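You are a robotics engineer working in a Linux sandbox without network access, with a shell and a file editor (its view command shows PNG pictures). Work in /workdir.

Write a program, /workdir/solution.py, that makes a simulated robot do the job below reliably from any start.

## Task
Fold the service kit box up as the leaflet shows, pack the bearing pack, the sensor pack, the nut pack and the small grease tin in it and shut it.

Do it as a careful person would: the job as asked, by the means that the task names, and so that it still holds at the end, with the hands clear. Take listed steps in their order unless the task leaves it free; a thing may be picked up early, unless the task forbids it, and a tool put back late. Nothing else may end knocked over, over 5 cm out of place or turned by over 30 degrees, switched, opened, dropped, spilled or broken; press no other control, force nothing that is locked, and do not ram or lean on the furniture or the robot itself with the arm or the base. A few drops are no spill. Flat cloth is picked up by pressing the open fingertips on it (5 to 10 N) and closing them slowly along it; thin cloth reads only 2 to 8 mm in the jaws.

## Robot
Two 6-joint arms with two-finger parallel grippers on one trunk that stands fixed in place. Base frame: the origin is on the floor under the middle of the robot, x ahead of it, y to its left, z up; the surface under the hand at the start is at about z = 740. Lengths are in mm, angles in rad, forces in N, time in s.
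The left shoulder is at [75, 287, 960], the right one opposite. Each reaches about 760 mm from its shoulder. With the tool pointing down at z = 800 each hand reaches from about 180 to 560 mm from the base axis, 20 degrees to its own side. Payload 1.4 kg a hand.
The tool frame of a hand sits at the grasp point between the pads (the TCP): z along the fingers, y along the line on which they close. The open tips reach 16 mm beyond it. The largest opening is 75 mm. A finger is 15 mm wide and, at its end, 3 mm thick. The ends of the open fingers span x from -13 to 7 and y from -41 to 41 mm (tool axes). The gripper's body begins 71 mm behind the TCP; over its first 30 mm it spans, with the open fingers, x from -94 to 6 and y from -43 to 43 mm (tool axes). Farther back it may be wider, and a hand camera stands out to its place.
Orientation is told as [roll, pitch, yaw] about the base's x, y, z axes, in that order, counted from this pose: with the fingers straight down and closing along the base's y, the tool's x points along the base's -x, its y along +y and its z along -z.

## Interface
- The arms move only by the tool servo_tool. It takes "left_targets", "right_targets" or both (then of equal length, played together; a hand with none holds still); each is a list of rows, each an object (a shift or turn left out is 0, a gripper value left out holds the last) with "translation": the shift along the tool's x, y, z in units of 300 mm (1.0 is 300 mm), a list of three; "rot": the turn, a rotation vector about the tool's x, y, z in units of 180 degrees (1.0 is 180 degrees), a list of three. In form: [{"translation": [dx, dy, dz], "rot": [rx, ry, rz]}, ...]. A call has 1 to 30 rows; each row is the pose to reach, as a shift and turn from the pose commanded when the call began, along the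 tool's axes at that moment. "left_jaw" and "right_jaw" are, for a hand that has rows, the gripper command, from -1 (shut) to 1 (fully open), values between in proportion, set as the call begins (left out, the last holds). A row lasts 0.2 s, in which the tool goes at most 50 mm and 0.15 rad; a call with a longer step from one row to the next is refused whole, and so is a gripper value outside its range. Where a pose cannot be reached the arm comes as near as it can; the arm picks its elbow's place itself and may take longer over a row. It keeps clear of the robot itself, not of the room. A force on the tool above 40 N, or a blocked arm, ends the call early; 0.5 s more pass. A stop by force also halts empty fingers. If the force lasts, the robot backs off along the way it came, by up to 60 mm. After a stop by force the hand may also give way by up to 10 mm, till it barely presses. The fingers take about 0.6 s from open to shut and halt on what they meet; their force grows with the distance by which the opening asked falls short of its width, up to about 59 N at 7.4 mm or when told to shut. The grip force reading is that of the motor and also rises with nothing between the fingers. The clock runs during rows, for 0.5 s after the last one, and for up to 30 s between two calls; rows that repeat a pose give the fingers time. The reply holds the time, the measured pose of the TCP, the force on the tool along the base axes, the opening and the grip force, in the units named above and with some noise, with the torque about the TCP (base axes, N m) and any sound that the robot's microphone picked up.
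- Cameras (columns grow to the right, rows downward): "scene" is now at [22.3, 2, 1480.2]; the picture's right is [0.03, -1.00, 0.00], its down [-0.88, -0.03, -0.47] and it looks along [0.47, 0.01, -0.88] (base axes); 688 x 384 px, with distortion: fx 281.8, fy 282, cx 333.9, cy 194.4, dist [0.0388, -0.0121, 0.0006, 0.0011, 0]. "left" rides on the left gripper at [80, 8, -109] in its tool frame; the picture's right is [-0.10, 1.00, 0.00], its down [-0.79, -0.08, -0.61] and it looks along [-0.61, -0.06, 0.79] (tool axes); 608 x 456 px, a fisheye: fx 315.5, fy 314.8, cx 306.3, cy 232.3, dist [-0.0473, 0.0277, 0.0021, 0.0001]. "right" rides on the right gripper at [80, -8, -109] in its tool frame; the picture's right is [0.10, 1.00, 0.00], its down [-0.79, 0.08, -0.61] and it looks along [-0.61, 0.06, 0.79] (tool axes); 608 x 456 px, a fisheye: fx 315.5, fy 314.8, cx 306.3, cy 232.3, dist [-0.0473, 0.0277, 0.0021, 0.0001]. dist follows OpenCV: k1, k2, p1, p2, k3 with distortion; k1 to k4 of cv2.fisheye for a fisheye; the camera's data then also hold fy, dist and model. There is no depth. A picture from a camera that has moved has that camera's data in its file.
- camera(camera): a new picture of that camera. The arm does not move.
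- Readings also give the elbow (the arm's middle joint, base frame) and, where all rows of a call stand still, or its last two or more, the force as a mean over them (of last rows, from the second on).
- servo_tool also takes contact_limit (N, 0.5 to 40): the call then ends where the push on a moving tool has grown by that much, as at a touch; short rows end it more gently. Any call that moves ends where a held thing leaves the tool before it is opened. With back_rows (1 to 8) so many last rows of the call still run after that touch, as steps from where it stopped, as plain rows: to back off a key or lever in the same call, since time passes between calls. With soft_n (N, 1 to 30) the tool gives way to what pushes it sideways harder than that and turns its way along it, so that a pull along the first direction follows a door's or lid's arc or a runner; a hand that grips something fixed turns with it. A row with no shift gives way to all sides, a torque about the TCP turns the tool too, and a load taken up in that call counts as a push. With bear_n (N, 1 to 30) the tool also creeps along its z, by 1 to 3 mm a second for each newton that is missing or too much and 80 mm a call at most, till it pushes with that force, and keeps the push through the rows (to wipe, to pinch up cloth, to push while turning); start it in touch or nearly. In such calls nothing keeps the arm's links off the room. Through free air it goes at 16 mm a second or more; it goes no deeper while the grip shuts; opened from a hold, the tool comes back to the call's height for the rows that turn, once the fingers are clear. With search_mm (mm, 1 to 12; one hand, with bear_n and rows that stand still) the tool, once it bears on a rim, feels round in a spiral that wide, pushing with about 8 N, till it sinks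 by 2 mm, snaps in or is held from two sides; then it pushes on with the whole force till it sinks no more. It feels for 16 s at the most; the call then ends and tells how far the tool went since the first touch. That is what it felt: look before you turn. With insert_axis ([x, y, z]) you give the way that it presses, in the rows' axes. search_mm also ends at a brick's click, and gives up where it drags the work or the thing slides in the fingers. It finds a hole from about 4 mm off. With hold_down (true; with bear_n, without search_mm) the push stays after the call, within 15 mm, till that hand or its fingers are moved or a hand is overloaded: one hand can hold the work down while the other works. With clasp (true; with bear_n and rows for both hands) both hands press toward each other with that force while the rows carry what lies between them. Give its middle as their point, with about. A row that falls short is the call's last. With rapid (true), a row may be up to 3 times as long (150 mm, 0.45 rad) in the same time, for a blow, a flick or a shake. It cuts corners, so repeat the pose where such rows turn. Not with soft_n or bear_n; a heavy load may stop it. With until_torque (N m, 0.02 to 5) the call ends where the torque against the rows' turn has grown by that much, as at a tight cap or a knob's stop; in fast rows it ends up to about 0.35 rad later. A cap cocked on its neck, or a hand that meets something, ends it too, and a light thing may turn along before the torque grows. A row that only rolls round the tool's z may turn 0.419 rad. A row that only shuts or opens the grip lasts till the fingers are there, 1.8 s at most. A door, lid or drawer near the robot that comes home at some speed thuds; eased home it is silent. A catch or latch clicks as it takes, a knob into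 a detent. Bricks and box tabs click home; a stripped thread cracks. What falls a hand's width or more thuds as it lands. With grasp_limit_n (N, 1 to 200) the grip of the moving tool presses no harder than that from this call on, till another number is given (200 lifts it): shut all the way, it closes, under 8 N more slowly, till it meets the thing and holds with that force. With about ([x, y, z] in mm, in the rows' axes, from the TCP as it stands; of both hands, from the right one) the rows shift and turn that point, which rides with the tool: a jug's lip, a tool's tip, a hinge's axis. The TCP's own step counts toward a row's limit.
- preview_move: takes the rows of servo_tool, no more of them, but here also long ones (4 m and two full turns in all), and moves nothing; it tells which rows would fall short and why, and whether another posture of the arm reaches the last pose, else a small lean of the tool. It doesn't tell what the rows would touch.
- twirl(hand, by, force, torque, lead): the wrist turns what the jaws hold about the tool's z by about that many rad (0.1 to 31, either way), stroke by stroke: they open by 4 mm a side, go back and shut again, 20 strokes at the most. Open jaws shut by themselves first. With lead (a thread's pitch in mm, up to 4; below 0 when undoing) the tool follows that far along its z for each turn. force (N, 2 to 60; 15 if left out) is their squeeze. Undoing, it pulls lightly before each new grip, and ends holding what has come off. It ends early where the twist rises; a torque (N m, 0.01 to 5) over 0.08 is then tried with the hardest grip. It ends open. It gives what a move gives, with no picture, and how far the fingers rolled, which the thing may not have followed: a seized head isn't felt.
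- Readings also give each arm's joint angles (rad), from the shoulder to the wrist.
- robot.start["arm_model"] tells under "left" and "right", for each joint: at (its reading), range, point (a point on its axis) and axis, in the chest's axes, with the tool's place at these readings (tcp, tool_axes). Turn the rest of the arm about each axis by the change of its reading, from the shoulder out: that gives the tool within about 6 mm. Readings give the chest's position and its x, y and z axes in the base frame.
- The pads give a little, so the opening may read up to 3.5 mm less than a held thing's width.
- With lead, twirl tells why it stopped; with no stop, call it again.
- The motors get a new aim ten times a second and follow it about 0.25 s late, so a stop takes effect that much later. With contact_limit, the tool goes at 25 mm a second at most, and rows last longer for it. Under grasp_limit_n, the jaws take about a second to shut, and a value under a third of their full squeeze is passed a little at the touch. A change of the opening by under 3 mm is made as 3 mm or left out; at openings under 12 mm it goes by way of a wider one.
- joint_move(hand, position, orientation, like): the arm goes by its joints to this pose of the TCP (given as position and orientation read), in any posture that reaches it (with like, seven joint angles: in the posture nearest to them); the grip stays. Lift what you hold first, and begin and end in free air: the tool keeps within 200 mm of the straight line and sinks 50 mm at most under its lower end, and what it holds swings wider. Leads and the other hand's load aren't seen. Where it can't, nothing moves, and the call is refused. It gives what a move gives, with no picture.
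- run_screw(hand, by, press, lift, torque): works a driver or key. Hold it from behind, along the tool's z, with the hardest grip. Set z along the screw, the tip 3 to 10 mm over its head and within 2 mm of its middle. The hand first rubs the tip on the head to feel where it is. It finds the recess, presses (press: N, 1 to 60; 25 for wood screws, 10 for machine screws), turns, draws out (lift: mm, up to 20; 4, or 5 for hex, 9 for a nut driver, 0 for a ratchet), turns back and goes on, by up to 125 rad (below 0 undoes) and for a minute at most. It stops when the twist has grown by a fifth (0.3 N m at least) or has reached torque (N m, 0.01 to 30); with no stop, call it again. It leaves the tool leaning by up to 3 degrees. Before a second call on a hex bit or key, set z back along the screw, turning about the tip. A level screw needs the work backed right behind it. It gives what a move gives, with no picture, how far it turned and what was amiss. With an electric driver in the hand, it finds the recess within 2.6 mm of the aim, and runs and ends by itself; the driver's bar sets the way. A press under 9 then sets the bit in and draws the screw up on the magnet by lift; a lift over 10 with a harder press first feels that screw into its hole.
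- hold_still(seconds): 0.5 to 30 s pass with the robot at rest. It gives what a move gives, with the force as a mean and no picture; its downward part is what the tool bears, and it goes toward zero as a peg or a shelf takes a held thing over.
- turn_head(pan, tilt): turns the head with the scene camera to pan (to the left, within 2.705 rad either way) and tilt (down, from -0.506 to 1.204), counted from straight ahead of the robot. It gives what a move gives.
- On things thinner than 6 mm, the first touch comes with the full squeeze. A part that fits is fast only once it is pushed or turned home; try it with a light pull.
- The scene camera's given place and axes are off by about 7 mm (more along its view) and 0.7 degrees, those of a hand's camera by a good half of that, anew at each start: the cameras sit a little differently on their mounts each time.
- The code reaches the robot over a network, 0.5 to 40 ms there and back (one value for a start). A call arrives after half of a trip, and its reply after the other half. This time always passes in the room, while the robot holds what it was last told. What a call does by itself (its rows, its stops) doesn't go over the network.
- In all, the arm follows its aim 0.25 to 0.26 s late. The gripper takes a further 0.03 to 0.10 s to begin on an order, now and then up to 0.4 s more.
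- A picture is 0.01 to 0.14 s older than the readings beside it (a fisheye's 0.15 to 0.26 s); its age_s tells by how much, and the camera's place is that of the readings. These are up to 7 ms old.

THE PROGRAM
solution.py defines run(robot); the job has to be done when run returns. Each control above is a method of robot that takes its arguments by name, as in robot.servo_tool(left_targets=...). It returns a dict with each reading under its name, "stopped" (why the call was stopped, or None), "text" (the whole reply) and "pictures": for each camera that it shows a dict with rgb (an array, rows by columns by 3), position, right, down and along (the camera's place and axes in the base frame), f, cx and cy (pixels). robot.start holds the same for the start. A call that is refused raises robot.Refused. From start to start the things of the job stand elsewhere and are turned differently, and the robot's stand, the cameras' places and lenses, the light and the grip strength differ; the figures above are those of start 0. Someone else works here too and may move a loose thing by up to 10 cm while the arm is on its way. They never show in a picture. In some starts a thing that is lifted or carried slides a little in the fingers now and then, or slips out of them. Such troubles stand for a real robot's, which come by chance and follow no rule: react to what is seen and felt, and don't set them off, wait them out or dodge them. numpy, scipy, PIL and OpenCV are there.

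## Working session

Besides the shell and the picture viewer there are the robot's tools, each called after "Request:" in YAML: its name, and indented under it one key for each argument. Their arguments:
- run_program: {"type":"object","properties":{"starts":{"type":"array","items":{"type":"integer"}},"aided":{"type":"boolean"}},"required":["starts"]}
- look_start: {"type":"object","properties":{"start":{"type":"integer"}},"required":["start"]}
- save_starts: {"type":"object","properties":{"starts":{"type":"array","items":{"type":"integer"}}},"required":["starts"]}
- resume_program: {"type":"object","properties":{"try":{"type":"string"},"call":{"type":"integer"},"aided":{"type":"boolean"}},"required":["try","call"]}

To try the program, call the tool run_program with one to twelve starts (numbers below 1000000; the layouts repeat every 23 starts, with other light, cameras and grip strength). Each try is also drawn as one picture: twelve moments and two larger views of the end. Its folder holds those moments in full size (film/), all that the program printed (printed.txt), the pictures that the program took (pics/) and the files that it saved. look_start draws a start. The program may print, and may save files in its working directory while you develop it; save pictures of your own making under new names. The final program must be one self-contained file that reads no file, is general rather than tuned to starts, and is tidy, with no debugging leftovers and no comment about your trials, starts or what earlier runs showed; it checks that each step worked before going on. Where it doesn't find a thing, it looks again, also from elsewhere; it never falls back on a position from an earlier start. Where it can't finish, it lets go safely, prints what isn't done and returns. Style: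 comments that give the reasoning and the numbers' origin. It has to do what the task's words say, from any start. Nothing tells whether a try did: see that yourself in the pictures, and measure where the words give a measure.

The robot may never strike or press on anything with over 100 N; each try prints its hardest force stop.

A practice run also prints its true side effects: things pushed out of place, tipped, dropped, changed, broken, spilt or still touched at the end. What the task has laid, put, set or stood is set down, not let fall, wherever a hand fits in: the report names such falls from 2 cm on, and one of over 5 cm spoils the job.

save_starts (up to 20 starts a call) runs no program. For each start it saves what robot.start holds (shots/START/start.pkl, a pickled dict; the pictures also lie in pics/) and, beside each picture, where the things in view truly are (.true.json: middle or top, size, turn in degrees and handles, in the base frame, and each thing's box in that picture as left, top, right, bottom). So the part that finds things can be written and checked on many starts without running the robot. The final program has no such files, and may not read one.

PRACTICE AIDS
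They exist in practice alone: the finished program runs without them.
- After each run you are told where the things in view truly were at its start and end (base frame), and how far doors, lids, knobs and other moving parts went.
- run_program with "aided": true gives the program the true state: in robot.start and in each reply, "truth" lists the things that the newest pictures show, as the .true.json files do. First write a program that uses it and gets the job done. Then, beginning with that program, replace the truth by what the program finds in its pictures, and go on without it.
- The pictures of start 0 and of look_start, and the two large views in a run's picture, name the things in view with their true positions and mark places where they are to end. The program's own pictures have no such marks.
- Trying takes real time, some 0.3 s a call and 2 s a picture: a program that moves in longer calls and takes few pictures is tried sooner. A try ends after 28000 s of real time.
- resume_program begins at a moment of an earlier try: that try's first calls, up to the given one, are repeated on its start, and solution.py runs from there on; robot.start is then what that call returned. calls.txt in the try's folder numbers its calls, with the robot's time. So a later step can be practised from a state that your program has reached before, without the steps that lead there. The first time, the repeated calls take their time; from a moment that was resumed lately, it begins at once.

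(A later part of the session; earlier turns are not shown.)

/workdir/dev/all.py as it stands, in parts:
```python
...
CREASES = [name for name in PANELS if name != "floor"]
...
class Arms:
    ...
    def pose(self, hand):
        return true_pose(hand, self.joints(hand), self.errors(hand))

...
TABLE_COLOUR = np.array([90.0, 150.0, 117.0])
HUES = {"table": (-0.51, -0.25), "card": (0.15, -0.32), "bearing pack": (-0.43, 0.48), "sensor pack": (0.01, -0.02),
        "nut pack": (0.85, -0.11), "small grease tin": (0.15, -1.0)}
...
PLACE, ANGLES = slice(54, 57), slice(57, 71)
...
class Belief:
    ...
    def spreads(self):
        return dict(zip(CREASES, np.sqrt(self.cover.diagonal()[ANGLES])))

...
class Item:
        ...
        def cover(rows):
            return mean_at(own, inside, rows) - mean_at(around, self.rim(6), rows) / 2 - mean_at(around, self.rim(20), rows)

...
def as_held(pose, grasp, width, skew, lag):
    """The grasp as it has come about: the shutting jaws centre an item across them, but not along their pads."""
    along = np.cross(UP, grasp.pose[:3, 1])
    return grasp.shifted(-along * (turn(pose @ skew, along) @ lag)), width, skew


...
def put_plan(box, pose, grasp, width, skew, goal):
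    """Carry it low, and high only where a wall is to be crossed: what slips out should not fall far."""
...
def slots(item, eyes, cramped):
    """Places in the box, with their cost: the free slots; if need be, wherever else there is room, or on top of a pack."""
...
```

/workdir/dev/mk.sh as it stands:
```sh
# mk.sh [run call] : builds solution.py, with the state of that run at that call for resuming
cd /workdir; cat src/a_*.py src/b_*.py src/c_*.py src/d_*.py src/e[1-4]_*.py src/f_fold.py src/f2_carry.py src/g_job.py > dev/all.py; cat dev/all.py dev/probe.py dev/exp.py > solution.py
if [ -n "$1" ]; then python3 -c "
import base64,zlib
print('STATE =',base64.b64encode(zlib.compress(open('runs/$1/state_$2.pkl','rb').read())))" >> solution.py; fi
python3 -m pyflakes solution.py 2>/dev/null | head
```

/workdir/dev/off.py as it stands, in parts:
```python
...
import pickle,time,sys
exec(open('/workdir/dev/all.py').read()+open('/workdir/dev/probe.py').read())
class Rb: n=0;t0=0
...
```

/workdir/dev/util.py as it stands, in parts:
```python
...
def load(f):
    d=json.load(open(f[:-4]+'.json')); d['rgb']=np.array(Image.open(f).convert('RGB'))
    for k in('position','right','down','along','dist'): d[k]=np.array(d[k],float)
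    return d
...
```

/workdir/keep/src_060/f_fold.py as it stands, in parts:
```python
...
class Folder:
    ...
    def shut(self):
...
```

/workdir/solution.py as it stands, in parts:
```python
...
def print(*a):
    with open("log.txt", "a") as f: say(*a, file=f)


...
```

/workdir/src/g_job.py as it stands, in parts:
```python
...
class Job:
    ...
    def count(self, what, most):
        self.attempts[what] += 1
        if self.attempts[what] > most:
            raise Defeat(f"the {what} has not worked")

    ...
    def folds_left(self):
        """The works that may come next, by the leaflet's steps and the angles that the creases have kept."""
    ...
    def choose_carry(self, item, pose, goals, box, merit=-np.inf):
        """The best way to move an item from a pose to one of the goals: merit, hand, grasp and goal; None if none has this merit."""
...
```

```bash
cd /workdir; cat src/g_job.py
```

```text
# ---------------------------------------------------------------- the job

# Where the box may be put for a work: y and yaw (degrees), the best first. Worked out from the arms' reach and
# joint limits, so that one place serves as many works in a row as can be.
FAR_SIDE = [(70, 26), (120, 25), (60, 35), (160, 20), (0, 20), (160, 35)]
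FRONT = [(55, -12), (45, -22), (20, -10), (20, -22), (65, -24), (0, 0), (60, -34), (-20, -10)]
FAR_WING = [(30, 20), (0, 28), (60, 28), (0, 10), (30, 38)]
NEAR_WING = [(20, -10), (0, 0), (0, -20), (40, 10)]
BACK = [(30, 10), (90, 15), (110, 5)]
LID = [(30, 10), (30, 20), (0, 0), (80, 0), (30, -15)]
PACKING = [(-40, -10), (0, 0), (-80, -10), (80, 10), (140, 10)]
ELSEWHERE = [(y, yaw) for yaw in (0, 15, -15, 32, -32) for y in (0, 70, -50, 140)]
ENOUGH = 5                         # the merit from which a work is done where the box lies


class Job:
    def __init__(self, robot):
        self.robot, self.eyes = robot, Eyes(robot)
        self.arms = self.eyes.arms
        self.space = Space(self.arms, self.eyes)
        self.surveyed = self.locked = self.seated = False
        self.risen = 0                   # degrees of the inner wall's first fold, reckoned from the pinches that held
        self.attempts = Counter()

    def count(self, what, most):
        self.attempts[what] += 1
        if self.attempts[what] > most:
            raise Defeat(f"the {what} has not worked")

    def varied(self, options, failed):
        """After a failure the costs are jumbled, so that another of the good ways gets its turn."""
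        return [(cost + self.space.chance.uniform(0, 12 * failed), arguments) for cost, arguments in options]

    def clear_view(self):
        for hand in HANDS:
            self.space.park(hand)

    def find_blank(self):
        self.clear_view()
        for pan, tilt in ((0.12, 1.1), (0.4, 1.0), (-0.3, 1.0), (0.1, 0.8)):
            self.arms.take(self.robot.turn_head(pan=pan, tilt=tilt))
            if self.eyes.survey():
                break
        else:
            raise Defeat("the flat box is not to be seen")
        # Two views from each hand teach the filter most of that arm's errors.
        for hand in HANDS:
            for wanted in ((0.4, 0, -1), (-0.3, 0.5 * SIGN[hand], -1)):
                if self.space.view(hand, self.eyes.box.base[:3, 3], wanted):
                    self.eyes.glance(hand)
            self.space.park(hand)
        self.eyes.map_table(self.eyes.glance("scene"))
        self.surveyed = True

    def find_item(self, item):
        """Look for an item with the head, and then with the hands: where it was, and all over the table."""
        eyes, last, item.pose = self.eyes, item.pose, None
        self.clear_view()
        if eyes.find_items(eyes.glance("scene"), [item]):
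            return
        spots = [last[:3, 3]] if last is not None else []
        spots += [eyes.box.base[:3, 3]] * self.locked + [(x, y, TABLE) for y in (-120, -330, 100, 330) for x in (380, 600)]
        for spot in spots:
            hand = "right" if spot[1] < 50 else "left"
            if self.space.view(hand, np.array(spot), (0.3, 0, -1)) and eyes.find_items(eyes.glance(hand), [item]):
                return
        raise Defeat(f"the {item.name} is not to be found")

    def inspect(self, *cameras):
        """Look at the box till its place and the angles of the creases last worked on are clear."""
        eyes = self.eyes
        for camera in cameras:
            eyes.glance(camera)
        if eyes.doubts or eyes.lost:
            eyes.glance("scene")
        for turn_number in range(4):
            if eyes.lost:
                self.clear_view()
                eyes.glance("scene")
            if not eyes.doubts and not eyes.lost:
                return
            C = eyes.box.crease(next(iter(eyes.doubts), "front"))
            hand = OTHER[cameras[-1]] if turn_number % 2 else cameras[-1]
            way = C[:3, 1] * np.sign(C[:3, 1] @ (C[:3, 3] - shoulder(hand))) * (1, 1, 0)
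            if self.space.view(hand, C[:3, 3], (way if turn_number < 2 else -0.3 * way) - UP):
                eyes.glance(hand)
        eyes.doubts.clear()

    def assign(self, work, box, at_least=-np.inf):
        """How a work is best done: merit, hand, its arguments, and those of the other hand's hold; None if it cannot be."""
        space, plan = self.space, partial(work.plan, box)
        failed = self.attempts[str(work)] > 0 and not isinstance(work, Drag)
        options = dict.fromkeys(HANDS, self.varied(work.options(self.eyes, box), failed))
        choices = {hand: space.choose(hand, options[hand], plan, None, at_least) for hand in HANDS}
        for _ in range(8):
            hand = max(HANDS, key=lambda hand: choices[hand][2] if choices[hand] else -np.inf)
            if choices[hand] is None:
                break
            steps, arguments, merit = choices[hand]
            if work.spots is None:
                return merit, hand, arguments, None
            holds, meanwhile = work.holds(self.eyes, box, steps, OTHER[hand])
            hold = space.choose(OTHER[hand], holds, partial(work.hold_plan, box), space.swept(hand, meanwhile))
            if hold is not None:
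                return merit, hand, arguments, hold[1]
            options[hand] = [option for option in options[hand] if option[1] is not arguments]
            choices[hand] = space.choose(hand, options[hand], plan, None, at_least)
        return None

    def carry_out(self, work, merit, hand, arguments, hold):
        space, eyes, other = self.space, self.eyes, OTHER[hand]
        print(f"== {work}: {hand} {merit:.0f}", [(a if isinstance(a, str) else round(a)) if np.isscalar(a) else (a[:, 2] if a.ndim > 1 else a).round(1).tolist() for a in arguments], hold and hold[0], f"call {self.robot.n}")  # DEV
        self.count(str(work), 24 if isinstance(work, Drag) else 12)
        before, begun = eyes.box, False
        try:
            if hold is None:
                space.make_room(hand, work.plan(before, *arguments))
            else:
                space.make_room(other, work.hold_plan(before, *hold))
                space.perform(other, space.approach(other, work.hold_plan, hold))
            steps, begun = space.approach(hand, work.plan, arguments), True
            if not work.act(space, hand, steps):
                raise Trouble("the hand was stopped")
        except Trouble as trouble:
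            print(f"{work}: {trouble}")
            work.give_up(space, hand)
        if hold is not None:
            space.withdraw(other, 80)          # from the floor to well above the walls
        if begun:
            eyes.expect(work.outcome(before), steps[-1].box.base if isinstance(work, Drag) else None)
        self.locked, self.seated, self.risen = self.locked or work.locked, self.seated or work.seated, self.risen + work.gain
        self.inspect(*((hand,) if hold is None else (other, hand)))
        for item in eyes.items.values():
            if item.packed:
                item.pose = eyes.box.base @ inverse(before.base) @ item.pose

    def place_for(self, good_places, judge, merit=-np.inf):
        """A place for the box at which `judge` finds a way of more than this merit; None if there is none."""
        eyes, best, tried, patience = self.eyes, None, set(), time.process_time() + 300
        # The arms are cramped nearer than x = 405: the box goes there only to keep off the leaflet.
        for places, nearest in product((good_places, ELSEWHERE), (405, 370, 335)):
            for y, yaw in places:
                x = eyes.inside_edge(nearest, y, 100)
                if (best is None or merit < 2 * ENOUGH) and (x, y, yaw) not in tried and time.process_time() < patience:
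                    tried.add((x, y, yaw))
                    goal = on_table(x, y, np.radians(yaw))
                    with eyes.without(*eyes.items.values()):
                        choice = eyes.spares_leaflet(way_to(eyes.box, goal)) and judge(eyes.box.but(base=goal), merit)
                    if choice:
                        merit, best = choice[0], goal
        return best

    def move_box(self, goal):
        eyes = self.eyes
        taken = np.any([footprint(box) for box in way_to(eyes.box, goal)], 0)
        if not self.locked:
            # The flat front's corners, 203 mm from the floor's middle, will swing about all the places in FRONT.
            taken |= np.hypot(MAP[..., 0] - goal[0, 3], np.minimum(MAP[..., 1] - FRONT[0][0], 0)) < 203
        room = distance_to(taken) - 20
        for item in eyes.items.values():
            if item.pose is None:
                self.find_item(item)
        for item in sorted(eyes.items.values(), key=lambda item: item.pose[1, 3]):
            while not item.packed and on_map(room, apply(item.pose, item.rim(0))).min() < -8:
                if not self.put_aside(item, room):
                    break          # the room is generous, and with the box elsewhere the item may be easier to reach
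        for _ in range(4):
            drag = Drag(goal)
            choice = self.assign(drag, eyes.box)
            if choice is None:
                raise Defeat("the box cannot be moved to where the arms reach it")
            self.carry_out(drag, *choice)
            shift, angle = separation(goal, eyes.box.base)
            if shift < 12 and angle < 0.08:
                return

    def advance(self, works):
        """Do the one of these works that suits best as the box lies, or else move the box for the first."""
        box, placing = self.eyes.box, f"placing for the {works[0]}"
        choices = [(self.assign(work, box), work) for work in works]
        choice, work = max(choices, key=lambda entry: entry[0][0] if entry[0] else -np.inf)
        merit = choice[0] if choice else -np.inf
        if max(box.angles[side] for side in SIDES) < 55:
            # As yet there is no wall to drag it by. Its near side is best reached well inside the table's edge.
            if merit < 4 * self.attempts[str(work)] and self.attempts["slide of the box"] < 10:
                slide = Slide(on_table(self.eyes.inside_edge(420, 160, 205), 160, 0 if box.base[0, 0] > 0 else np.pi))
                stroke = self.assign(slide, box)
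                if stroke is not None:
                    return self.carry_out(slide, *stroke)
        elif merit < ENOUGH * max(2 * self.attempts[str(work)] - 1, 1) and self.attempts[placing] < (4 if choice else 8):
            # The oftener a work has failed, the more is a better place worth the move.
            place = self.place_for(works[0].places, partial(self.assign, works[0]), merit + ENOUGH)
            if place is not None:
                self.attempts[placing] += 1
                return self.move_box(place)
        if choice is None:
            raise Defeat(f"the arms have no way to do the {works[0]}")
        self.carry_out(work, *choice)

    def folds_left(self):
        """The works that may come next, by the leaflet's steps and the angles that the creases have kept."""
        angle = self.eyes.box.angles

        def upright(name, least, places):
            # At 17 degrees an edge is well enough off the table for a finger to push it; 12 may do.
            if angle[name] < (17 if self.attempts[str(Pinch(name))] < 2 else 12):
                return [Pinch(name, places)]
            return [] if angle[name] >= least else [Sweep(name, places)]

        def ear(name, places):
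            return [Twist(name, places)] * int(angle[name] < 70)

        def wing(name, places):
            # A wing that leans out by 12 degrees lands on its side wall; most come to within 5.
            return upright(name, 85 if self.attempts[str(Sweep(name))] < 3 else 81, places)

        if not self.locked:
            # The ears of a side that leans out by 15 degrees stand so high that the inner wall jams on them.
            sides = [work for end in "+-" if max(angle["front ear" + end], angle["back ear" + end]) < 30
                     for work in upright("side" + end, 77, FAR_SIDE)]
            # The inner wall's edge is got off the table before the front ears stand in the gripper's way. A finger needs
            # it 8 degrees up, and from 30 on it buckles. So small an angle may be read 10 degrees too high, or 4 too low.
            seen = angle["front"] + angle["top"] + angle["inner"]
            risen, least = np.clip(self.risen, seen - 10, seen + 4), 8 if max(angle["front ear+"], angle["front ear-"]) > 30 else 15
            edge = [Pinch("top", FAR_SIDE, risen)] * int(risen < least)
            ears = ear("back ear+", FAR_SIDE) + (edge or ear("front ear-", FAR_SIDE) + ear("front ear+", FRONT)) + ear("back ear-", FRONT)
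            raising = Hoist if seen > (42 if self.attempts[str(Sweep("front"))] == 0 else 33) else Sweep
            return sides or ears or [Roll("inner wall", FRONT) if angle["front"] > 27 else raising("front", FRONT)]
        if not self.seated:
            return [Seat("inner wall", FRONT)]
        # Once items lie on the floor, it can hardly be held down for more folding.
        if angle["flap"] > 55 or any(item.packed for item in self.eyes.items.values()):
            return []
        if angle["back"] > 13:
            return [Bend("flap", LID)]
        # The wings and the flap can only be got off the table while the lid still lies on it.
        edges = wing("wing-", NEAR_WING) + upright("flap", 13, LID) + wing("wing+", FAR_WING)
        return edges or ear("back ear+", FAR_SIDE) + ear("back ear-", FRONT) or [Lift("back", BACK)]

    def choose_carry(self, item, pose, goals, box, merit=-np.inf):
        """The best way to move an item from a pose to one of the goals: merit, hand, grasp and goal; None if none has this merit."""
        space, best = self.space, None
        options = self.varied(grasps(item), self.attempts[f"carrying of the {item.name}"] > 2)
        with self.eyes.without(item):
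            picks = [(space.ease(hand, pick_plan(box, pose, *grasp)), cost, hand, grasp) for hand in HANDS for cost, grasp in options]
            tried = Counter()
            for ease, cost, hand, grasp in sorted((pick for pick in picks if pick[0] is not None), key=lambda pick: pick[1] - pick[0]):
                # Grasps of the same lean and width lead to the same poses at the goals: two of each kind are enough.
                kind = hand, round(grasp[0].pose[2, 0], 2), grasp[1]
                tried[kind] += 1
                if ease - cost > merit and tried[kind] <= 2:
                    put = space.choose(hand, [(extra + cost, (goal,)) for extra, goal in goals], partial(put_plan, box, pose, *grasp), None, merit)
                    if put is not None:
                        merit = min(put[2], ease - cost)
                        best = merit, hand, grasp, put[1][0]
        return best

    def sight(self, item, hand, plan):
        """Go to where a plan for an item's pose begins and look from there; True if the plan still holds."""
        before, steps = item.pose, plan(item.pose)
        self.space.make_room(hand, steps)
        self.space.travel(hand, steps[0].key.pose, steps[0].opening)
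        self.follow(item, hand)
        item.pose = item.turned_like(before)
        shift, angle = separation(before, item.pose)
        return (shift < 25 and angle < 0.35 and np.allclose(self.arms.key[hand].pose, steps[0].key.pose, atol=5)
                and all(self.arms.joints_for(hand, step.key.pose)[1] > 0.01 for step in plan(item.pose)))

    def follow(self, item, hand):
        if not self.eyes.find_items(self.eyes.glance(hand), [item], 150):
            self.find_item(item)

    def carry(self, item, goals):
        """Try to take an item to the best of these places; False if none is within reach as it lies."""
        space, eyes, arms = self.space, self.eyes, self.arms
        choice = self.choose_carry(item, item.pose, goals, eyes.box)
        if choice is None:
            return False
        self.count(f"carrying of the {item.name}", 10)
        _, hand, grasp, goal = choice
        print(f"== carry {item.name}: {hand} z {grasp[0].pose[:3, 2].round(2)} {item.pose[:2, 3]} -> {goal[:3, 3]} call {self.robot.n}")  # DEV
        planned_for = eyes.box.base
        try:
            if not self.sight(item, hand, lambda pose: pick_plan(eyes.box, pose, *grasp) + put_plan(eyes.box, pose, *grasp, goal)):
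                return True
            arms.carrying = space.perform(hand, pick_plan(eyes.box, item.pose, *grasp))
            eyes.note("grasp", hand)  # DEV
            grasp = as_held(item.pose, *grasp, arms.lag(hand))
            if not arms.carrying or abs(arms.opening(hand) - grasp[1]) > 7 or not space.perform(hand, put_plan(eyes.box, item.pose, *grasp, goal)[:-LOWERING]):
                raise Trouble("it is not held")
            if goal[2, 3] > TABLE and space.finds_box(hand, planned_for):
                goal = eyes.box.base @ inverse(planned_for) @ goal
            elif goal[2, 3] > TABLE:
                # The box has been moved meanwhile: the item goes back, at its present height, to where it lay.
                arms.move(**{hand: Key(raised(item.pose @ grasp[0].pose, OVER_WALLS))})
                goal = item.pose
            if not space.perform(hand, put_plan(eyes.box, item.pose, *grasp, goal)[-LOWERING:]):
                raise Trouble("it is not set down")
            item.pose = goal
        except Trouble as trouble:
            print(f"{item.name}: {trouble}")
            space.withdraw(hand, 90)
        arms.carrying = False
        self.follow(item, hand)
        return True

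    def rake(self, item):
        """Try to draw an item along that cannot be grasped where it lies; False if it is out of reach even so."""
        space, eyes = self.space, self.eyes
        options = {hand: self.varied(rakes(item, eyes, hand), self.attempts[f"fetching of the {item.name}"] > 4) for hand in HANDS}
        plan = partial(rake_plan, eyes.box, item.pose)
        with eyes.without(item):
            choices = [(space.choose(hand, options[hand], plan), hand) for hand in HANDS]
        choice, hand = max(choices, key=lambda entry: entry[0][2] if entry[0] else -np.inf)
        if choice is None:
            return False
        self.count(f"fetching of the {item.name}", 14)
        print(f"== rake {item.name}: {hand} {choice[2]:.0f} {choice[1][0].T[[0, 2]].round(2).tolist()} {item.pose[:2, 3]} by {choice[1][1]} over {choice[1][3]} call {self.robot.n}")  # DEV
        if self.sight(item, hand, lambda pose: rake_plan(eyes.box, pose, *choice[1])):
            space.perform(hand, rake_plan(eyes.box, item.pose, *choice[1]))
            self.follow(item, hand)
        return True

    def put_aside(self, item, room):
        return self.carry(item, spare_places(item, self.eyes, room)) or self.rake(item)

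    def pack(self, item):
        eyes, pose = self.eyes, item.pose
        if pose is None:
            return self.find_item(item)
        goals = slots(item, eyes, self.attempts[item.name] >= 2)
        if self.carry(item, goals):
            return

        def judge(box, merit):
            return self.choose_carry(item, pose, [(cost, box.base @ inverse(eyes.box.base) @ goal) for cost, goal in goals], box, merit)

        # A grasp that reaches beyond 560 mm is too slanted for the box, and the item is brought nearer. Else the box is.
        near = min(np.linalg.norm((pose[:3, 3] - shoulder(hand))[:2]) for hand in HANDS) < 560
        self.attempts[item.name] += near
        place = self.place_for(PACKING, judge) if near and self.attempts[item.name] < 5 else None
        if place is not None:
            self.move_box(place)
        elif not self.put_aside(item, distance_to(footprint(eyes.box)) - 40):
            # Something else may have been taken for it.
            self.count(f"reaching for the {item.name}", 3)
            self.find_item(item)

    def is_shut(self):
        angle = self.eyes.box.angles
        # Only its flap, jammed inside the front wall, keeps the lid down: without that it springs back by 60 degrees.
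        return angle["back"] > 80 and angle["back"] + angle["lid"] > 174

    def next_step(self):
        """Do the next thing that the scene calls for; False when there is none left."""
        loose = [self.eyes.items[name] for name in SLOTS if not self.eyes.items[name].packed]
        if not self.surveyed:
            self.find_blank()
        elif self.eyes.lost:
            self.count("finding of the box", 6)
            self.inspect(HANDS[self.attempts["finding of the box"] % 2])
        elif self.is_shut() and not loose:
            self.clear_view()
            return False
        elif self.folds_left():
            self.advance(self.folds_left())
        elif loose:
            self.pack(loose[0])
        else:
            self.advance([Shut("lid", LID)])
        return True

    def let_go(self):
        for hand in HANDS:
            with suppress(Trouble):
                self.space.withdraw(hand)
        self.arms.carrying = False

    def undone(self):
        tasks = ["folding the box"] * (not self.locked or bool(self.folds_left()))
        tasks += [f"packing the {name}" for name, item in self.eyes.items.items() if not item.packed]
        return tasks + ["shutting the lid"] * (not self.is_shut())

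    def run(self):
        while True:
            try:
                if not self.next_step():
                    return
            except Trouble as trouble:
                # Trouble between two works, on an arm's way: both hands back off before the next try.
                print(trouble)
                self.count("moving of the arms", 15)
                self.let_go()


def run(robot):
    job = Job(robot)
    try:
        job.run()
        print("The box is folded, packed and shut.")
    except Defeat as defeat:
        job.let_go()
        with suppress(Trouble):
            job.clear_view()
        print(f"Stopped, as {defeat}. Not done: {', '.join(job.undone()) or 'parking the arms'}.")
```

```bash
cd /workdir; grep -n "def lag" -A8 src/c_arms.py; grep -n "class Key" -A32 src/*.py | cut -d- -f3- | head -60; grep -n "def key_at" -A10 src/*.py | cut -c1-200
```

```text
95:    def lag(self, hand):
96-        key = self.key[hand]
97-        return apply(key.pose, key.point) - apply(self.pose(hand), key.point)
98-
99-    def settle(self, hand, tries=3):
100-        """Aim past the key by what the hand lags behind it, so that it gets there against friction and light loads."""
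101-        for _ in range(tries):
102-            lag, force = np.linalg.norm(self.lag(hand)), self.reply[hand + "_contact_force"]
103-            # A fingertip that stands on the table has got as near as it can.
src/c_arms.py:13:class Key:
    """A pose of a hand, with the force that it is to exert at a point of the tool."""

    def __init__(self, pose, force=(0, 0, 0), point=(0, 0, TIP)):
        self.pose, self.force, self.point = pose, np.asarray(force, float), np.asarray(point, float)

    def pushing(self, force):
        return Key(self.pose, force, self.point)

    def shifted(self, shift):
        return Key(frame(shift) @ self.pose, (0, 0, 0), self.point)


def key_at(base, place, R, point=(0, 0, TIP), force=(0, 0, 0)):
    """The key that has a point of the tool at a place; place, R and force are in the frame `base`."""
    return Key(base @ frame(np.asarray(place, float) - R @ point, R), turn(base, force), point)


def short_rows(paths):
    """The poses that follow the first one of each path, with more between them where needed: a row may be 50 mm and 0.15 rad long."""
    rows = {hand: [] for hand in paths}
    for legs in zip(*(zip(poses, poses[1:]) for poses in paths.values())):
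        count = int((np.array([separation(a, b) for a, b in legs]) / (48, 0.145)).max()) + 1
        for hand, (a, b) in zip(paths, legs):
            rows[hand] += [blend(a, b, (i + 1) / count) for i in range(count)]
    return rows


class Arms:
    def __init__(self, robot, errors):
        self.robot, self.errors, self.reply = robot, errors, robot.start
        self.carrying, self.clicks = False, 0
        self.command, self.goal, self.play, self.trim, self.key = {}, {}, {}, {}, {}
src/c_arms.py:26:def key_at(base, place, R, point=(0, 0, TIP), force=(0, 0, 0)):
src/c_arms.py-27-    """The key that has a point of the tool at a place; place, R and force are in the frame `base`."""
src/c_arms.py-28-    return Key(base @ frame(np.asarray(place, float) - R @ point, R), turn(base, force), point)
src/c_arms.py-29-
src/c_arms.py-30-
src/c_arms.py-31-def short_rows(paths):
src/c_arms.py-32-    """The poses that follow the first one of each path, with more between them where needed: a row may be 50 mm and 0.15 rad long."""
src/c_arms.py-33-    rows = {hand: [] for hand in paths}
src/c_arms.py-34-    for legs in zip(*(zip(poses, poses[1:]) for poses in paths.values())):
src/c_arms.py-35-        count = int((np.array([separation(a, b) for a, b in legs]) / (48, 0.145)).max()) + 1
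src/c_arms.py-36-        for hand, (a, b) in zip(paths, legs):
```

```bash
cd /workdir; grep -n "spreads" src/*.py dev/probe.py | head; grep -n "# DEV" src/*.py | cut -c1-170; grep -n -B4 "def make_room" src/d_space.py; head -20 src/a_geom.py
```

```text
src/e2_belief.py:97:    def spreads(self):
src/c_arms.py:161:                print("STOP", stop, [self.reply[k] for k in self.reply if "reach" in k])  # DEV
src/c_arms.py:172:        if reply.get("heard"): print("heard", reply["heard"])  # DEV
src/d_space.py:197:            if VERBOSE: following = None  # DEV
src/d_space.py:205:            if VERBOSE: self.eyes.note(f"step {steps.index(step)}", hand)  # DEV
src/d_space.py:209:                if excess: print(f"excess {excess:.0f}")  # DEV
src/d_space.py:212:                if VERBOSE: self.eyes.note("exact", hand)  # DEV
src/d_space.py:215:                self.eyes.note("held", hand)  # DEV
src/d_space.py:226:            if len(VERBOSE) > 1: self.eyes.note(f"steer {guess:.1f} {extra.round(1)} lag {lag.round(1)} give {np.round(give, 1)}", hand)  # DEV
src/e4_eyes.py:157:            self.last = panels, found  # DEV
src/f_fold.py:327:            space.eyes.note("roll", hand)  # DEV
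src/f_fold.py:336:                space.eyes.note(f"seat {press}", hand)  # DEV
src/f_fold.py:369:                space.eyes.note(f"seat {press}", hand)  # DEV
src/f_fold.py:613:            eyes.note("in", other)  # DEV
src/g_job.py:114:        print(f"== {work}: {hand} {merit:.0f}", [(a if isinstance(a, str) else round(a)) if np.isscalar(a) else (a[:, 2] if a.ndim > 1 else a).round(1).t
src/g_job.py:283:        print(f"== carry {item.name}: {hand} z {grasp[0].pose[:3, 2].round(2)} {item.pose[:2, 3]} -> {goal[:3, 3]} call {self.robot.n}")  # DEV
src/g_job.py:289:            eyes.note("grasp", hand)  # DEV
src/g_job.py:320:        print(f"== rake {item.name}: {hand} {choice[2]:.0f} {choice[1][0].T[[0, 2]].round(2).tolist()} {item.pose[:2, 3]} by {choice[1][1]} over {choice[
245-            self.make_room(hand, choice[0])
246-            self.travel(hand, choice[0][0].key.pose, 75)
247-        return choice is not None
248-
249:    def make_room(self, hand, steps):
import re
import time
from collections import Counter, defaultdict
from contextlib import contextmanager, suppress
from functools import partial
from itertools import product

import cv2
import numpy as np
from scipy.spatial.transform import Rotation

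HANDS = ("left", "right")
OTHER = {"left": "right", "right": "left"}
TABLE = 740.0                      # height of the table top, from the task
UP = np.array([0.0, 0.0, 1.0])


class Trouble(Exception):
    """A step did not work; it may be tried again."""
```

```bash
cd /workdir; cat dev/probe.py | head -120; cat dev/smoke.py
```

```text
import pickle, time
np.set_printoptions(precision=1, suppress=True, linewidth=190)
NAMES = {"left side": "side-", "right side": "side+", "left front ear": "front ear-", "right front ear": "front ear+", "left back ear": "back ear-",
         "right back ear": "back ear+", "front wall": "front", "wall top": "top", "inner wall": "inner", "back wall": "back", "lid": "lid", "lid flap": "flap",
         "left lid wing": "wing-", "right lid wing": "wing+"}
SHORT = {n: "".join(w[0] for w in n.rstrip("+-").split()) + n[len(n.rstrip("+-")):] for n in CREASES}
SHORT["flap"] = "fl"; VERBOSE = []; LOG = []; TRUTH = {}; FRESH = {}


say = print
def print(*a):
    with open("log.txt", "a") as f: say(*a, file=f)


class Spy:
    """Passes calls on, keeps the truth of aided runs and logs pictures."""
    def __init__(self, robot):
        self.robot, self.start, self.Refused, self.n, self.last = robot, robot.start, robot.Refused, 0, robot.start
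        self.keep(robot.start)
        pickle.dump(dict(robot.start), open("start.pkl", "wb")); self.t0 = time.time()
    def keep(self, r):
        for t in r.get("truth", []): TRUTH[NAMES.get(t["name"].replace("service kit box ", ""), t["name"])] = t
        FRESH.clear(); FRESH.update({NAMES.get(t["name"].replace("service kit box ", ""), t["name"]): t for t in r.get("truth", [])})
        if "left_position" in r: self.last = r
    def __getattr__(self, name):
        def call(**k):
            r = getattr(self.robot, name)(**k); self.n += 1; self.keep(r); return r
        return call


def true_box():
    t = TRUTH.get("service kit box")
    return t and np.array([*t["centre"][:2], t["yaw"]])


_picture = Eyes.picture
def picture(self, camera):
    before = pickle.dumps((self.belief.mean, self.belief.cover, self.belief.mount, self.doubts, self.joints, len(self.pictures)))
    p = _picture(self, camera); self.count = getattr(self, "count", 0) + 1
    data = dict(p.data, rgb=cv2.imencode(".png", p.data["rgb"])[1])
    with open("log.pkl", "ab") as f: pickle.dump((camera, data, {k: v for k, v in self.arms.reply.items() if k != "pictures"}, dict(TRUTH), set(FRESH), before), f)
    return p
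Eyes.picture = picture
_glance = Eyes.glance
def glance(self, camera):
    doubts = list(self.doubts); T0 = inverse(self.box.base) @ self.arms.pose(camera) if camera in HANDS else None
    p = _glance(self, camera); f = self.last[1]; m = self.belief.mean[PLACE]; t = true_box()
    o = f"  #{self.count} {camera[0]} {self.arms.reply['time_s']:.0f}s {f.sum()}/{len(f)}{' LOST' * self.lost}"
    if T0 is not None: o += f" d{(inverse(self.box.base) @ self.arms.pose(camera) - T0)[:3, 3]}"
    if t is not None: o += f" e[{m[0] - t[0]:.0f} {m[1] - t[1]:.0f} {(np.degrees(m[2] / 200) - t[2] + 180) % 360 - 180:.0f}]"
    o += "".join(f" {SHORT[n]}={self.box.angles[n]:.0f}{'?' * (n in self.doubts)}" + (f"({FRESH[n]['now']:.0f})" if n in FRESH else "") for n in CREASES
                 if n in doubts or n in self.doubts or (n in FRESH and abs(FRESH[n]["now"] - self.box.angles[n]) > 6))
    LOG.append(o)
    if self.lost or re.search(r"=", o): print(o)
    return p
Eyes.glance = glance
def note(self, tag, hand=None):
    o = f"{tag} {self.arms.reply['time_s']:.0f}s call {self.robot.n} " + " ".join(f"{SHORT[n]}={FRESH[n]['now']:.0f}" for n in CREASES if n in FRESH and abs(FRESH[n]["now"] - self.box.angles[n]) > 4)
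    if hand:
        B = inverse(self.box.base);k = self.arms.key[hand];r = self.arms.reply
        o += f" | {hand[0]} {apply(B @ self.arms.pose(hand), k.point)} want {apply(B @ k.pose, k.point)} F {turn(B, r[hand + '_contact_force'])} w {r[hand + '_opening']} {r[hand + '_gripper_force']}"
    print(o)
Eyes.note = note


def snapshot(job):
    e, a = job.eyes, job.arms
    state = dict(belief=(e.belief.mean, e.belief.cover, e.belief.mount), maps=(e.to_leaflet.astype(np.float16), e.from_edge.astype(np.float16)), tc=e.table_colours, joints=e.joints,
                 items={n: (i.pose, i.packed) for n, i in e.items.items()}, arms=(a.command, a.goal, a.play, a.trim, a.jaw, a.clicks, {k: v for k, v in a.reply.items() if k != "pictures"}),
                 grip=job.space.grip, locked=job.locked, seated=job.seated, risen=job.risen, n=job.robot.n, truth=dict(TRUTH))
    with open(f"state_{job.robot.n}.pkl", "wb") as f: pickle.dump(state, f)


def restore(robot, state):
    job = Job.__new__(Job); e = job.eyes = Eyes.__new__(Eyes); a = job.arms = e.arms = Arms.__new__(Arms)
    job.robot = e.robot = a.robot = robot; e.belief = Belief(); e.belief.mean, e.belief.cover, e.belief.mount = state["belief"]; e.box = e.belief.box()
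    e.to_leaflet, e.from_edge = (m.astype(np.float32) for m in state["maps"]); e.table_colours, e.joints = {k: v if isinstance(v, list) else [v] for k, v in state["tc"].items()}, state["joints"]
    e.items = {name: Item(name) for name in ITEMS}; e.doubts, e.lost, e.pictures = {}, False, []; e.fixed = set(); e.untouched = e.box.angles
    if state['locked']: e.expect(LOCKED)
    if state.get('seated'): e.expect({'top': (90, 0), 'inner': (90, 0)})
    for n, i in e.items.items(): i.pose, i.packed = state["items"][n]
    a.command, a.goal, a.play, a.trim, a.jaw, a.clicks, a.reply = state["arms"]; a.errors, a.carrying = e.errors, False
    a.key = {h: Key(a.pose(h)) for h in HANDS}
    job.space = Space(a, e); job.space.grip = state["grip"]; job.surveyed, job.locked, job.attempts = True, state["locked"], Counter(); robot.n = state["n"]; job.risen = state.get("risen", 17 * (e.box.angles["inner"] > 12)); job.seated = state.get("seated", state["locked"]); TRUTH.update(state["truth"])
    return job


def wrap(name):
    plain = getattr(Job, name)
    def method(self, *a):
        snapshot(self)
        if name == "advance" and any(STOP_AT and re.search(STOP_AT, str(w)) for w in a[0]): raise Defeat("stop here")
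        print(f"-- {name} call {self.robot.n} {self.arms.reply['time_s']:.0f}s real {time.time() - self.robot.t0:.0f}s box {self.eyes.belief.mean[PLACE] * (1, 1, 0.2865)}")
        return plain(self, *a)
    setattr(Job, name, method)
wrap("advance"); wrap("carry"); wrap("rake")
STATE = None; STOP_AT = None


def run(robot):
    import base64, zlib, traceback
    robot = Spy(robot)
    job = restore(robot, pickle.loads(zlib.decompress(base64.b64decode(STATE)))) if STATE else Job(robot)
    try:
        job.run(); say("DONE")
    except Exception as x:
        say("FAILED", repr(x), "" if isinstance(x, Defeat) else traceback.format_exc()[-900:])
    open("glances.txt", "w").write("\n".join(LOG))
    say(f"end call {robot.n} {job.arms.reply['time_s']:.0f}s real {time.time() - robot.t0:.0f}s cpu {time.process_time():.0f}s")
from why import *
import glob,re
run=sys.argv[1]
calls=sorted(int(re.findall(r'state_(\d+)',f)[0]) for f in glob.glob(f'/workdir/runs/{run}/state_*.pkl'))
for c in calls:
    j=load(run,c);t=time.time();w=j.folds_left()
    a=j.assign(w[0],j.eyes.box) if w else None
    print(c,[str(x) for x in w],a and (round(a[0]),a[1]),j.undone()[:1],f'{time.time()-t:.0f}s')
```

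```bash
cd /workdir; sed -n 90,105p src/e2_belief.py; sed -n 150,175p src/c_arms.py; sed -n 185,232p src/d_space.py
```

```text
        self.cover = np.diag(np.concatenate([ARM_SPREAD, ARM_SPREAD, SCENE_SPREAD, np.zeros(3), np.full(14, 0.7)]) ** 2)
        self.mount = {}

    def box(self):
        x, y, yaw = self.mean[PLACE]
        return Shape(on_table(x, y, yaw / 200), dict(zip(CREASES, self.mean[ANGLES])))

    def spreads(self):
        return dict(zip(CREASES, np.sqrt(self.cover.diagonal()[ANGLES])))

    def copy(self):
        twin = Belief()
        twin.mean, twin.cover, twin.mount = self.mean.copy(), self.cover.copy(), self.mount
        return twin

    def assume(self, slots, values, spread):
            if "left the tool" in stop and not self.carrying:
                # Card slides in the fingers by design. The stop has let both arms go slack: take up their forces and go on.
                row = re.search(r"row (\d+)", stop)
                row = max(int(row.group(1)) - 1, 0) if row else len(steps) - 1
                count = len(aims[hand])
                for hand in HANDS:
                    poses = aims.get(hand, [self.command[hand]] * count)[row:]
                    self.command[hand] = read_pose(self.reply, hand)
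                    aims[hand] = [blend(self.command[hand], poses[0], s) for s in (0, 0.25, 0.5, 0.75)] + poses
                aims = short_rows(aims)
            elif stop or any("reach" in name for name in self.reply):
                print("STOP", stop, [self.reply[k] for k in self.reply if "reach" in k])  # DEV
                for hand in HANDS if stop else rows:
                    self.restart(hand)
                return False
            else:
                aims = {hand: poses[30:] for hand, poses in aims.items()}
        return True

    def take(self, reply):
        self.reply = reply
        self.clicks += str(reply.get("heard")).count("click")
        if reply.get("heard"): print("heard", reply["heard"])  # DEV

    def wait(self, seconds):
        self.take(self.robot.hold_still(seconds=seconds))

    def perform(self, hand, steps):
        """Do steps, as many as may be in one move; True if none was stopped."""
        keys, extra, excess = [], np.zeros(2), 0.0
        for step, following in zip(steps, steps[1:] + [None]):
            if step.steer is not None:
                extra = self.steer(hand, step, extra)
                continue
            keys.append(step.key.pushing(step.key.force + UP * np.clip(-step.key.force[2], 0, excess)))
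            jaw = 0 if step.grip else step.opening
            grip = step.grip or 200              # 200 N lifts the limit
            changes = abs(jaw - self.arms.jaw[hand]) > 1 or grip != self.grip[hand]
            if VERBOSE: following = None  # DEV
            if not changes and following and step.runs_into(following):
                continue
            self.grip[hand] = grip
            if not self.arms.move(step.speed, step.spin, {hand: jaw} if changes else None, grip if changes else None,
                                  (7 if step.grip else 3) if changes else 1, **{hand: keys}):
                return False
            keys = []
            if VERBOSE: self.eyes.note(f"step {steps.index(step)}", hand)  # DEV
            if step.weighs:
                # In a stiff posture a few mm of error make many newtons. The reading's friction accounts for 3 N.
                excess = np.clip(self.arms.reply[hand + "_contact_force"][2] + step.key.force[2] - 3, 0, 16)
                if excess: print(f"excess {excess:.0f}")  # DEV
            if step.exact:
                self.arms.settle(hand)
                if VERBOSE: self.eyes.note("exact", hand)  # DEV
            if step.hold:
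                self.arms.wait(step.hold)
                self.eyes.note("held", hand)  # DEV
        return True

    def steer(self, hand, step, extra):
        """Push with the step's force and `extra` newtons more, ahead and aside; return the extra for the next step."""
        key, ways = step.key, np.array(step.steer)
        guess = key.force @ ways[0]
        for pause in [0] + ([step.hold / 3] * 3 if step.hold else [0] * 5):
            self.arms.move(step.speed, step.spin, rest=1 + int(pause / ROW_TIME), **{hand: key.pushing(key.force + extra @ ways)})
            lag = ways @ self.arms.lag(hand)
            give = [1000 * (joint_torques(hand, self.arms.goal[hand], way, key.point) ** 2 / STIFFNESS).sum() for way in ways]
            if len(VERBOSE) > 1: self.eyes.note(f"steer {guess:.1f} {extra.round(1)} lag {lag.round(1)} give {np.round(give, 1)}", hand)  # DEV
            extra = np.clip(extra + 0.7 * lag / np.maximum(give, 1), (-guess, 0), (guess + 2, 3))
            if lag.max() < step.slack and not step.hold:
                break
        # Too little is soon made good, but too much would fling the hand over the panel's edge.
        return np.minimum(extra, 0.4 * extra)
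```

```bash
cd /workdir/dev; cat > _e.py <<'EOF'
from ed import *
sub('e2_belief.py','''    def spreads(self):
        return dict(zip(CREASES, np.sqrt(self.cover.diagonal()[ANGLES])))

''','')
sub('g_job.py','self.count("finding of the box", 6)','self.count("finding of the box", 15)')
sub('a_geom.py','''import re
import time
''','''"""Fold the service kit box (a roll-end mailer) as its leaflet shows, pack the four items in it and shut it.

The leaflet's steps: both sides up, the four ears in, the front wall up, its inner wall rolled over till the tabs
click, the back wall up, the lid's wings and flap in, the lid shut.

How it is done:
- The box is a model of panels and creases (Shape). One filter (Belief) holds its place, the creases' angles and the
  errors of the soft arms and of the cameras; every picture corrects it by the card's outline (Eyes).
- The next step follows from what is seen and heard (Job.next_step). So a fold that has sprung back, a thing that has
  been moved and an item that has slipped all lead to that step being done again, a limited number of times.
- Each kind of fold (Work) offers many ways to do it. Space picks one that the arm reaches without touching anything
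  else, while the other hand holds the card down. Where there is none, the box is first dragged to a better place.
- Card springs back, so each crease is bent well past its angle and held there for a while.
"""
import re
import time
''')
EOF
python3 _e.py
cat > final.py <<'EOF'
"""Builds the tidy solution.py from src and lints it."""
import ast, builtins, glob, re, subprocess, symtable
subprocess.run("sh /workdir/dev/mk.sh", shell=True)
text = "".join(l for l in open("/workdir/dev/all.py") if "# DEV" not in l)
open("/workdir/solution.py", "w").write(text)
tree = ast.parse(text)
for bad in ("VERBOSE", "robot.n\\b", "\\.note\\(", "self\\.last", "truth", "open\\(", "pickle"):
    for m in re.finditer(bad, text): print("BAD", bad, text[:m.start()].count("\n") + 1)
top = symtable.symtable(text, "s", "exec")
glob_names = {s.get_name() for s in top.get_symbols() if s.is_assigned() or s.is_imported() or s.is_namespace()}
def walk(t):
    for s in t.get_symbols():
        if s.is_global() and s.is_referenced() and s.get_name() not in glob_names and not hasattr(builtins, s.get_name()): print("UNDEFINED", s.get_name(), t.get_name())
        if t.get_type() == "function" and s.is_local() and not s.is_referenced() and not s.get_name().startswith(("_", ".")) and not any(s.get_name() in [x.get_name() for x in sub(c)] for c in t.get_children()):
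            if not (s.is_parameter()): print("UNUSED local", s.get_name(), t.get_name(), t.get_lineno())
    for c in t.get_children(): walk(c)
def sub(t):
    return list(t.get_symbols()) + [s for c in t.get_children() for s in sub(c)]
walk(top)
words = re.findall(r"\w+", re.sub(r'#.*|"""[\s\S]*?"""', "", text))
from collections import Counter
n = Counter(words)
defs = glob_names | {x.name for x in ast.walk(tree) if isinstance(x, ast.FunctionDef)} | {x.attr for x in ast.walk(tree) if isinstance(x, ast.Attribute) and isinstance(x.ctx, ast.Store)}
print("unused:", [d for d in defs if n[d] < 2 and not d.startswith("__")])
print("lines", text.count("\n"), "longest", max(map(len, text.split("\n"))), "trailing ws", len(re.findall(r" +\n", text)), "triple blank", text.count("\n\n\n\n"))
EOF
python3 final.py
cat > _t2.py <<'EOF'
from why import *
import glob,re
run='117_start116'
calls=sorted(int(re.findall(r'state_(\d+)',f)[0]) for f in glob.glob(f'/workdir/runs/{run}/state_*.pkl'))
for c in calls[::-1]:
    j=load(run,c)
    if not j.folds_left() and not any(i.packed for i in j.eyes.items.values()):
        it=j.eyes.items['bearing pack']
        ch=j.choose_carry(it,it.pose,slots(it,j.eyes,False),j.eyes.box); print(c,ch and ch[:2])
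        g=ch[2]
        for lag in ((5,0,0),(0,5,0),(0,0,5)):
            lag=np.array(lag,float)
            h=as_held(it.pose,*g,lag)
            print(lag,(it.pose@g[2]@h[0].pose-it.pose@g[2]@g[0].pose)[:3,3],'y axis',(it.pose@g[2]@g[0].pose)[:3,1])
            print(len(put_plan(j.eyes.box,it.pose,*h,ch[3])))
        break
EOF
sh mk.sh; cd /workdir/dev; export OMP_NUM_THREADS=1 OPENBLAS_NUM_THREADS=1; python3 _t2.py
```

```text
UNUSED local half hand_balls 262
UNUSED local a short_rows 443
UNUSED local b short_rows 443
UNUSED local i move 484
UNUSED local now view 812
UNUSED local cost leanings 837
UNUSED local i rim_points 978
UNUSED local normal rim_points 978
UNUSED local count patches 1212
UNUSED local contrast find 1245
UNUSED local panels agrees 1421
UNUSED local angles read_angle 1468
UNUSED local ends edge_spots 1519
UNUSED local z genexpr 1544
UNUSED local thick genexpr 1544
UNUSED local boxes holds 1614
UNUSED local cost options 1647
UNUSED local crease options 1647
UNUSED local risk options 1647
UNUSED local outward options 1701
UNUSED local held plan 1943
UNUSED local astride plan 2017
UNUSED local R grasps 2139
UNUSED local tip grasps 2139
UNUSED local wide pick_plan 2167
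UNUSED local half rakes 2192
UNUSED local options choose_carry 2499
UNUSED local options rake 2564
UNUSED local plan rake 2564
unused: []
lines 2661 longest 159 trailing ws 0 triple blank 0
702 (np.float64(32.532108291634884), 'right')
[5. 0. 0.] [-0.1 -0.8  0. ] y axis [-1.   0.2  0. ]
14
[0. 5. 0.] [-0.8 -4.9  0. ] y axis [-1.   0.2  0. ]
14
[0. 0. 5.] [0. 0. 0.] y axis [-1.   0.2  0. ]
14
```

```bash
cd /workdir; sh dev/mk.sh; tail -3 solution.py | cut -c1-200; cp -r src keep/src_120
```

```text
    open("glances.txt", "w").write("\n".join(LOG))
    say(f"end call {robot.n} {job.arms.reply['time_s']:.0f}s real {time.time() - robot.t0:.0f}s cpu {time.process_time():.0f}s")
STOP_AT = None
```

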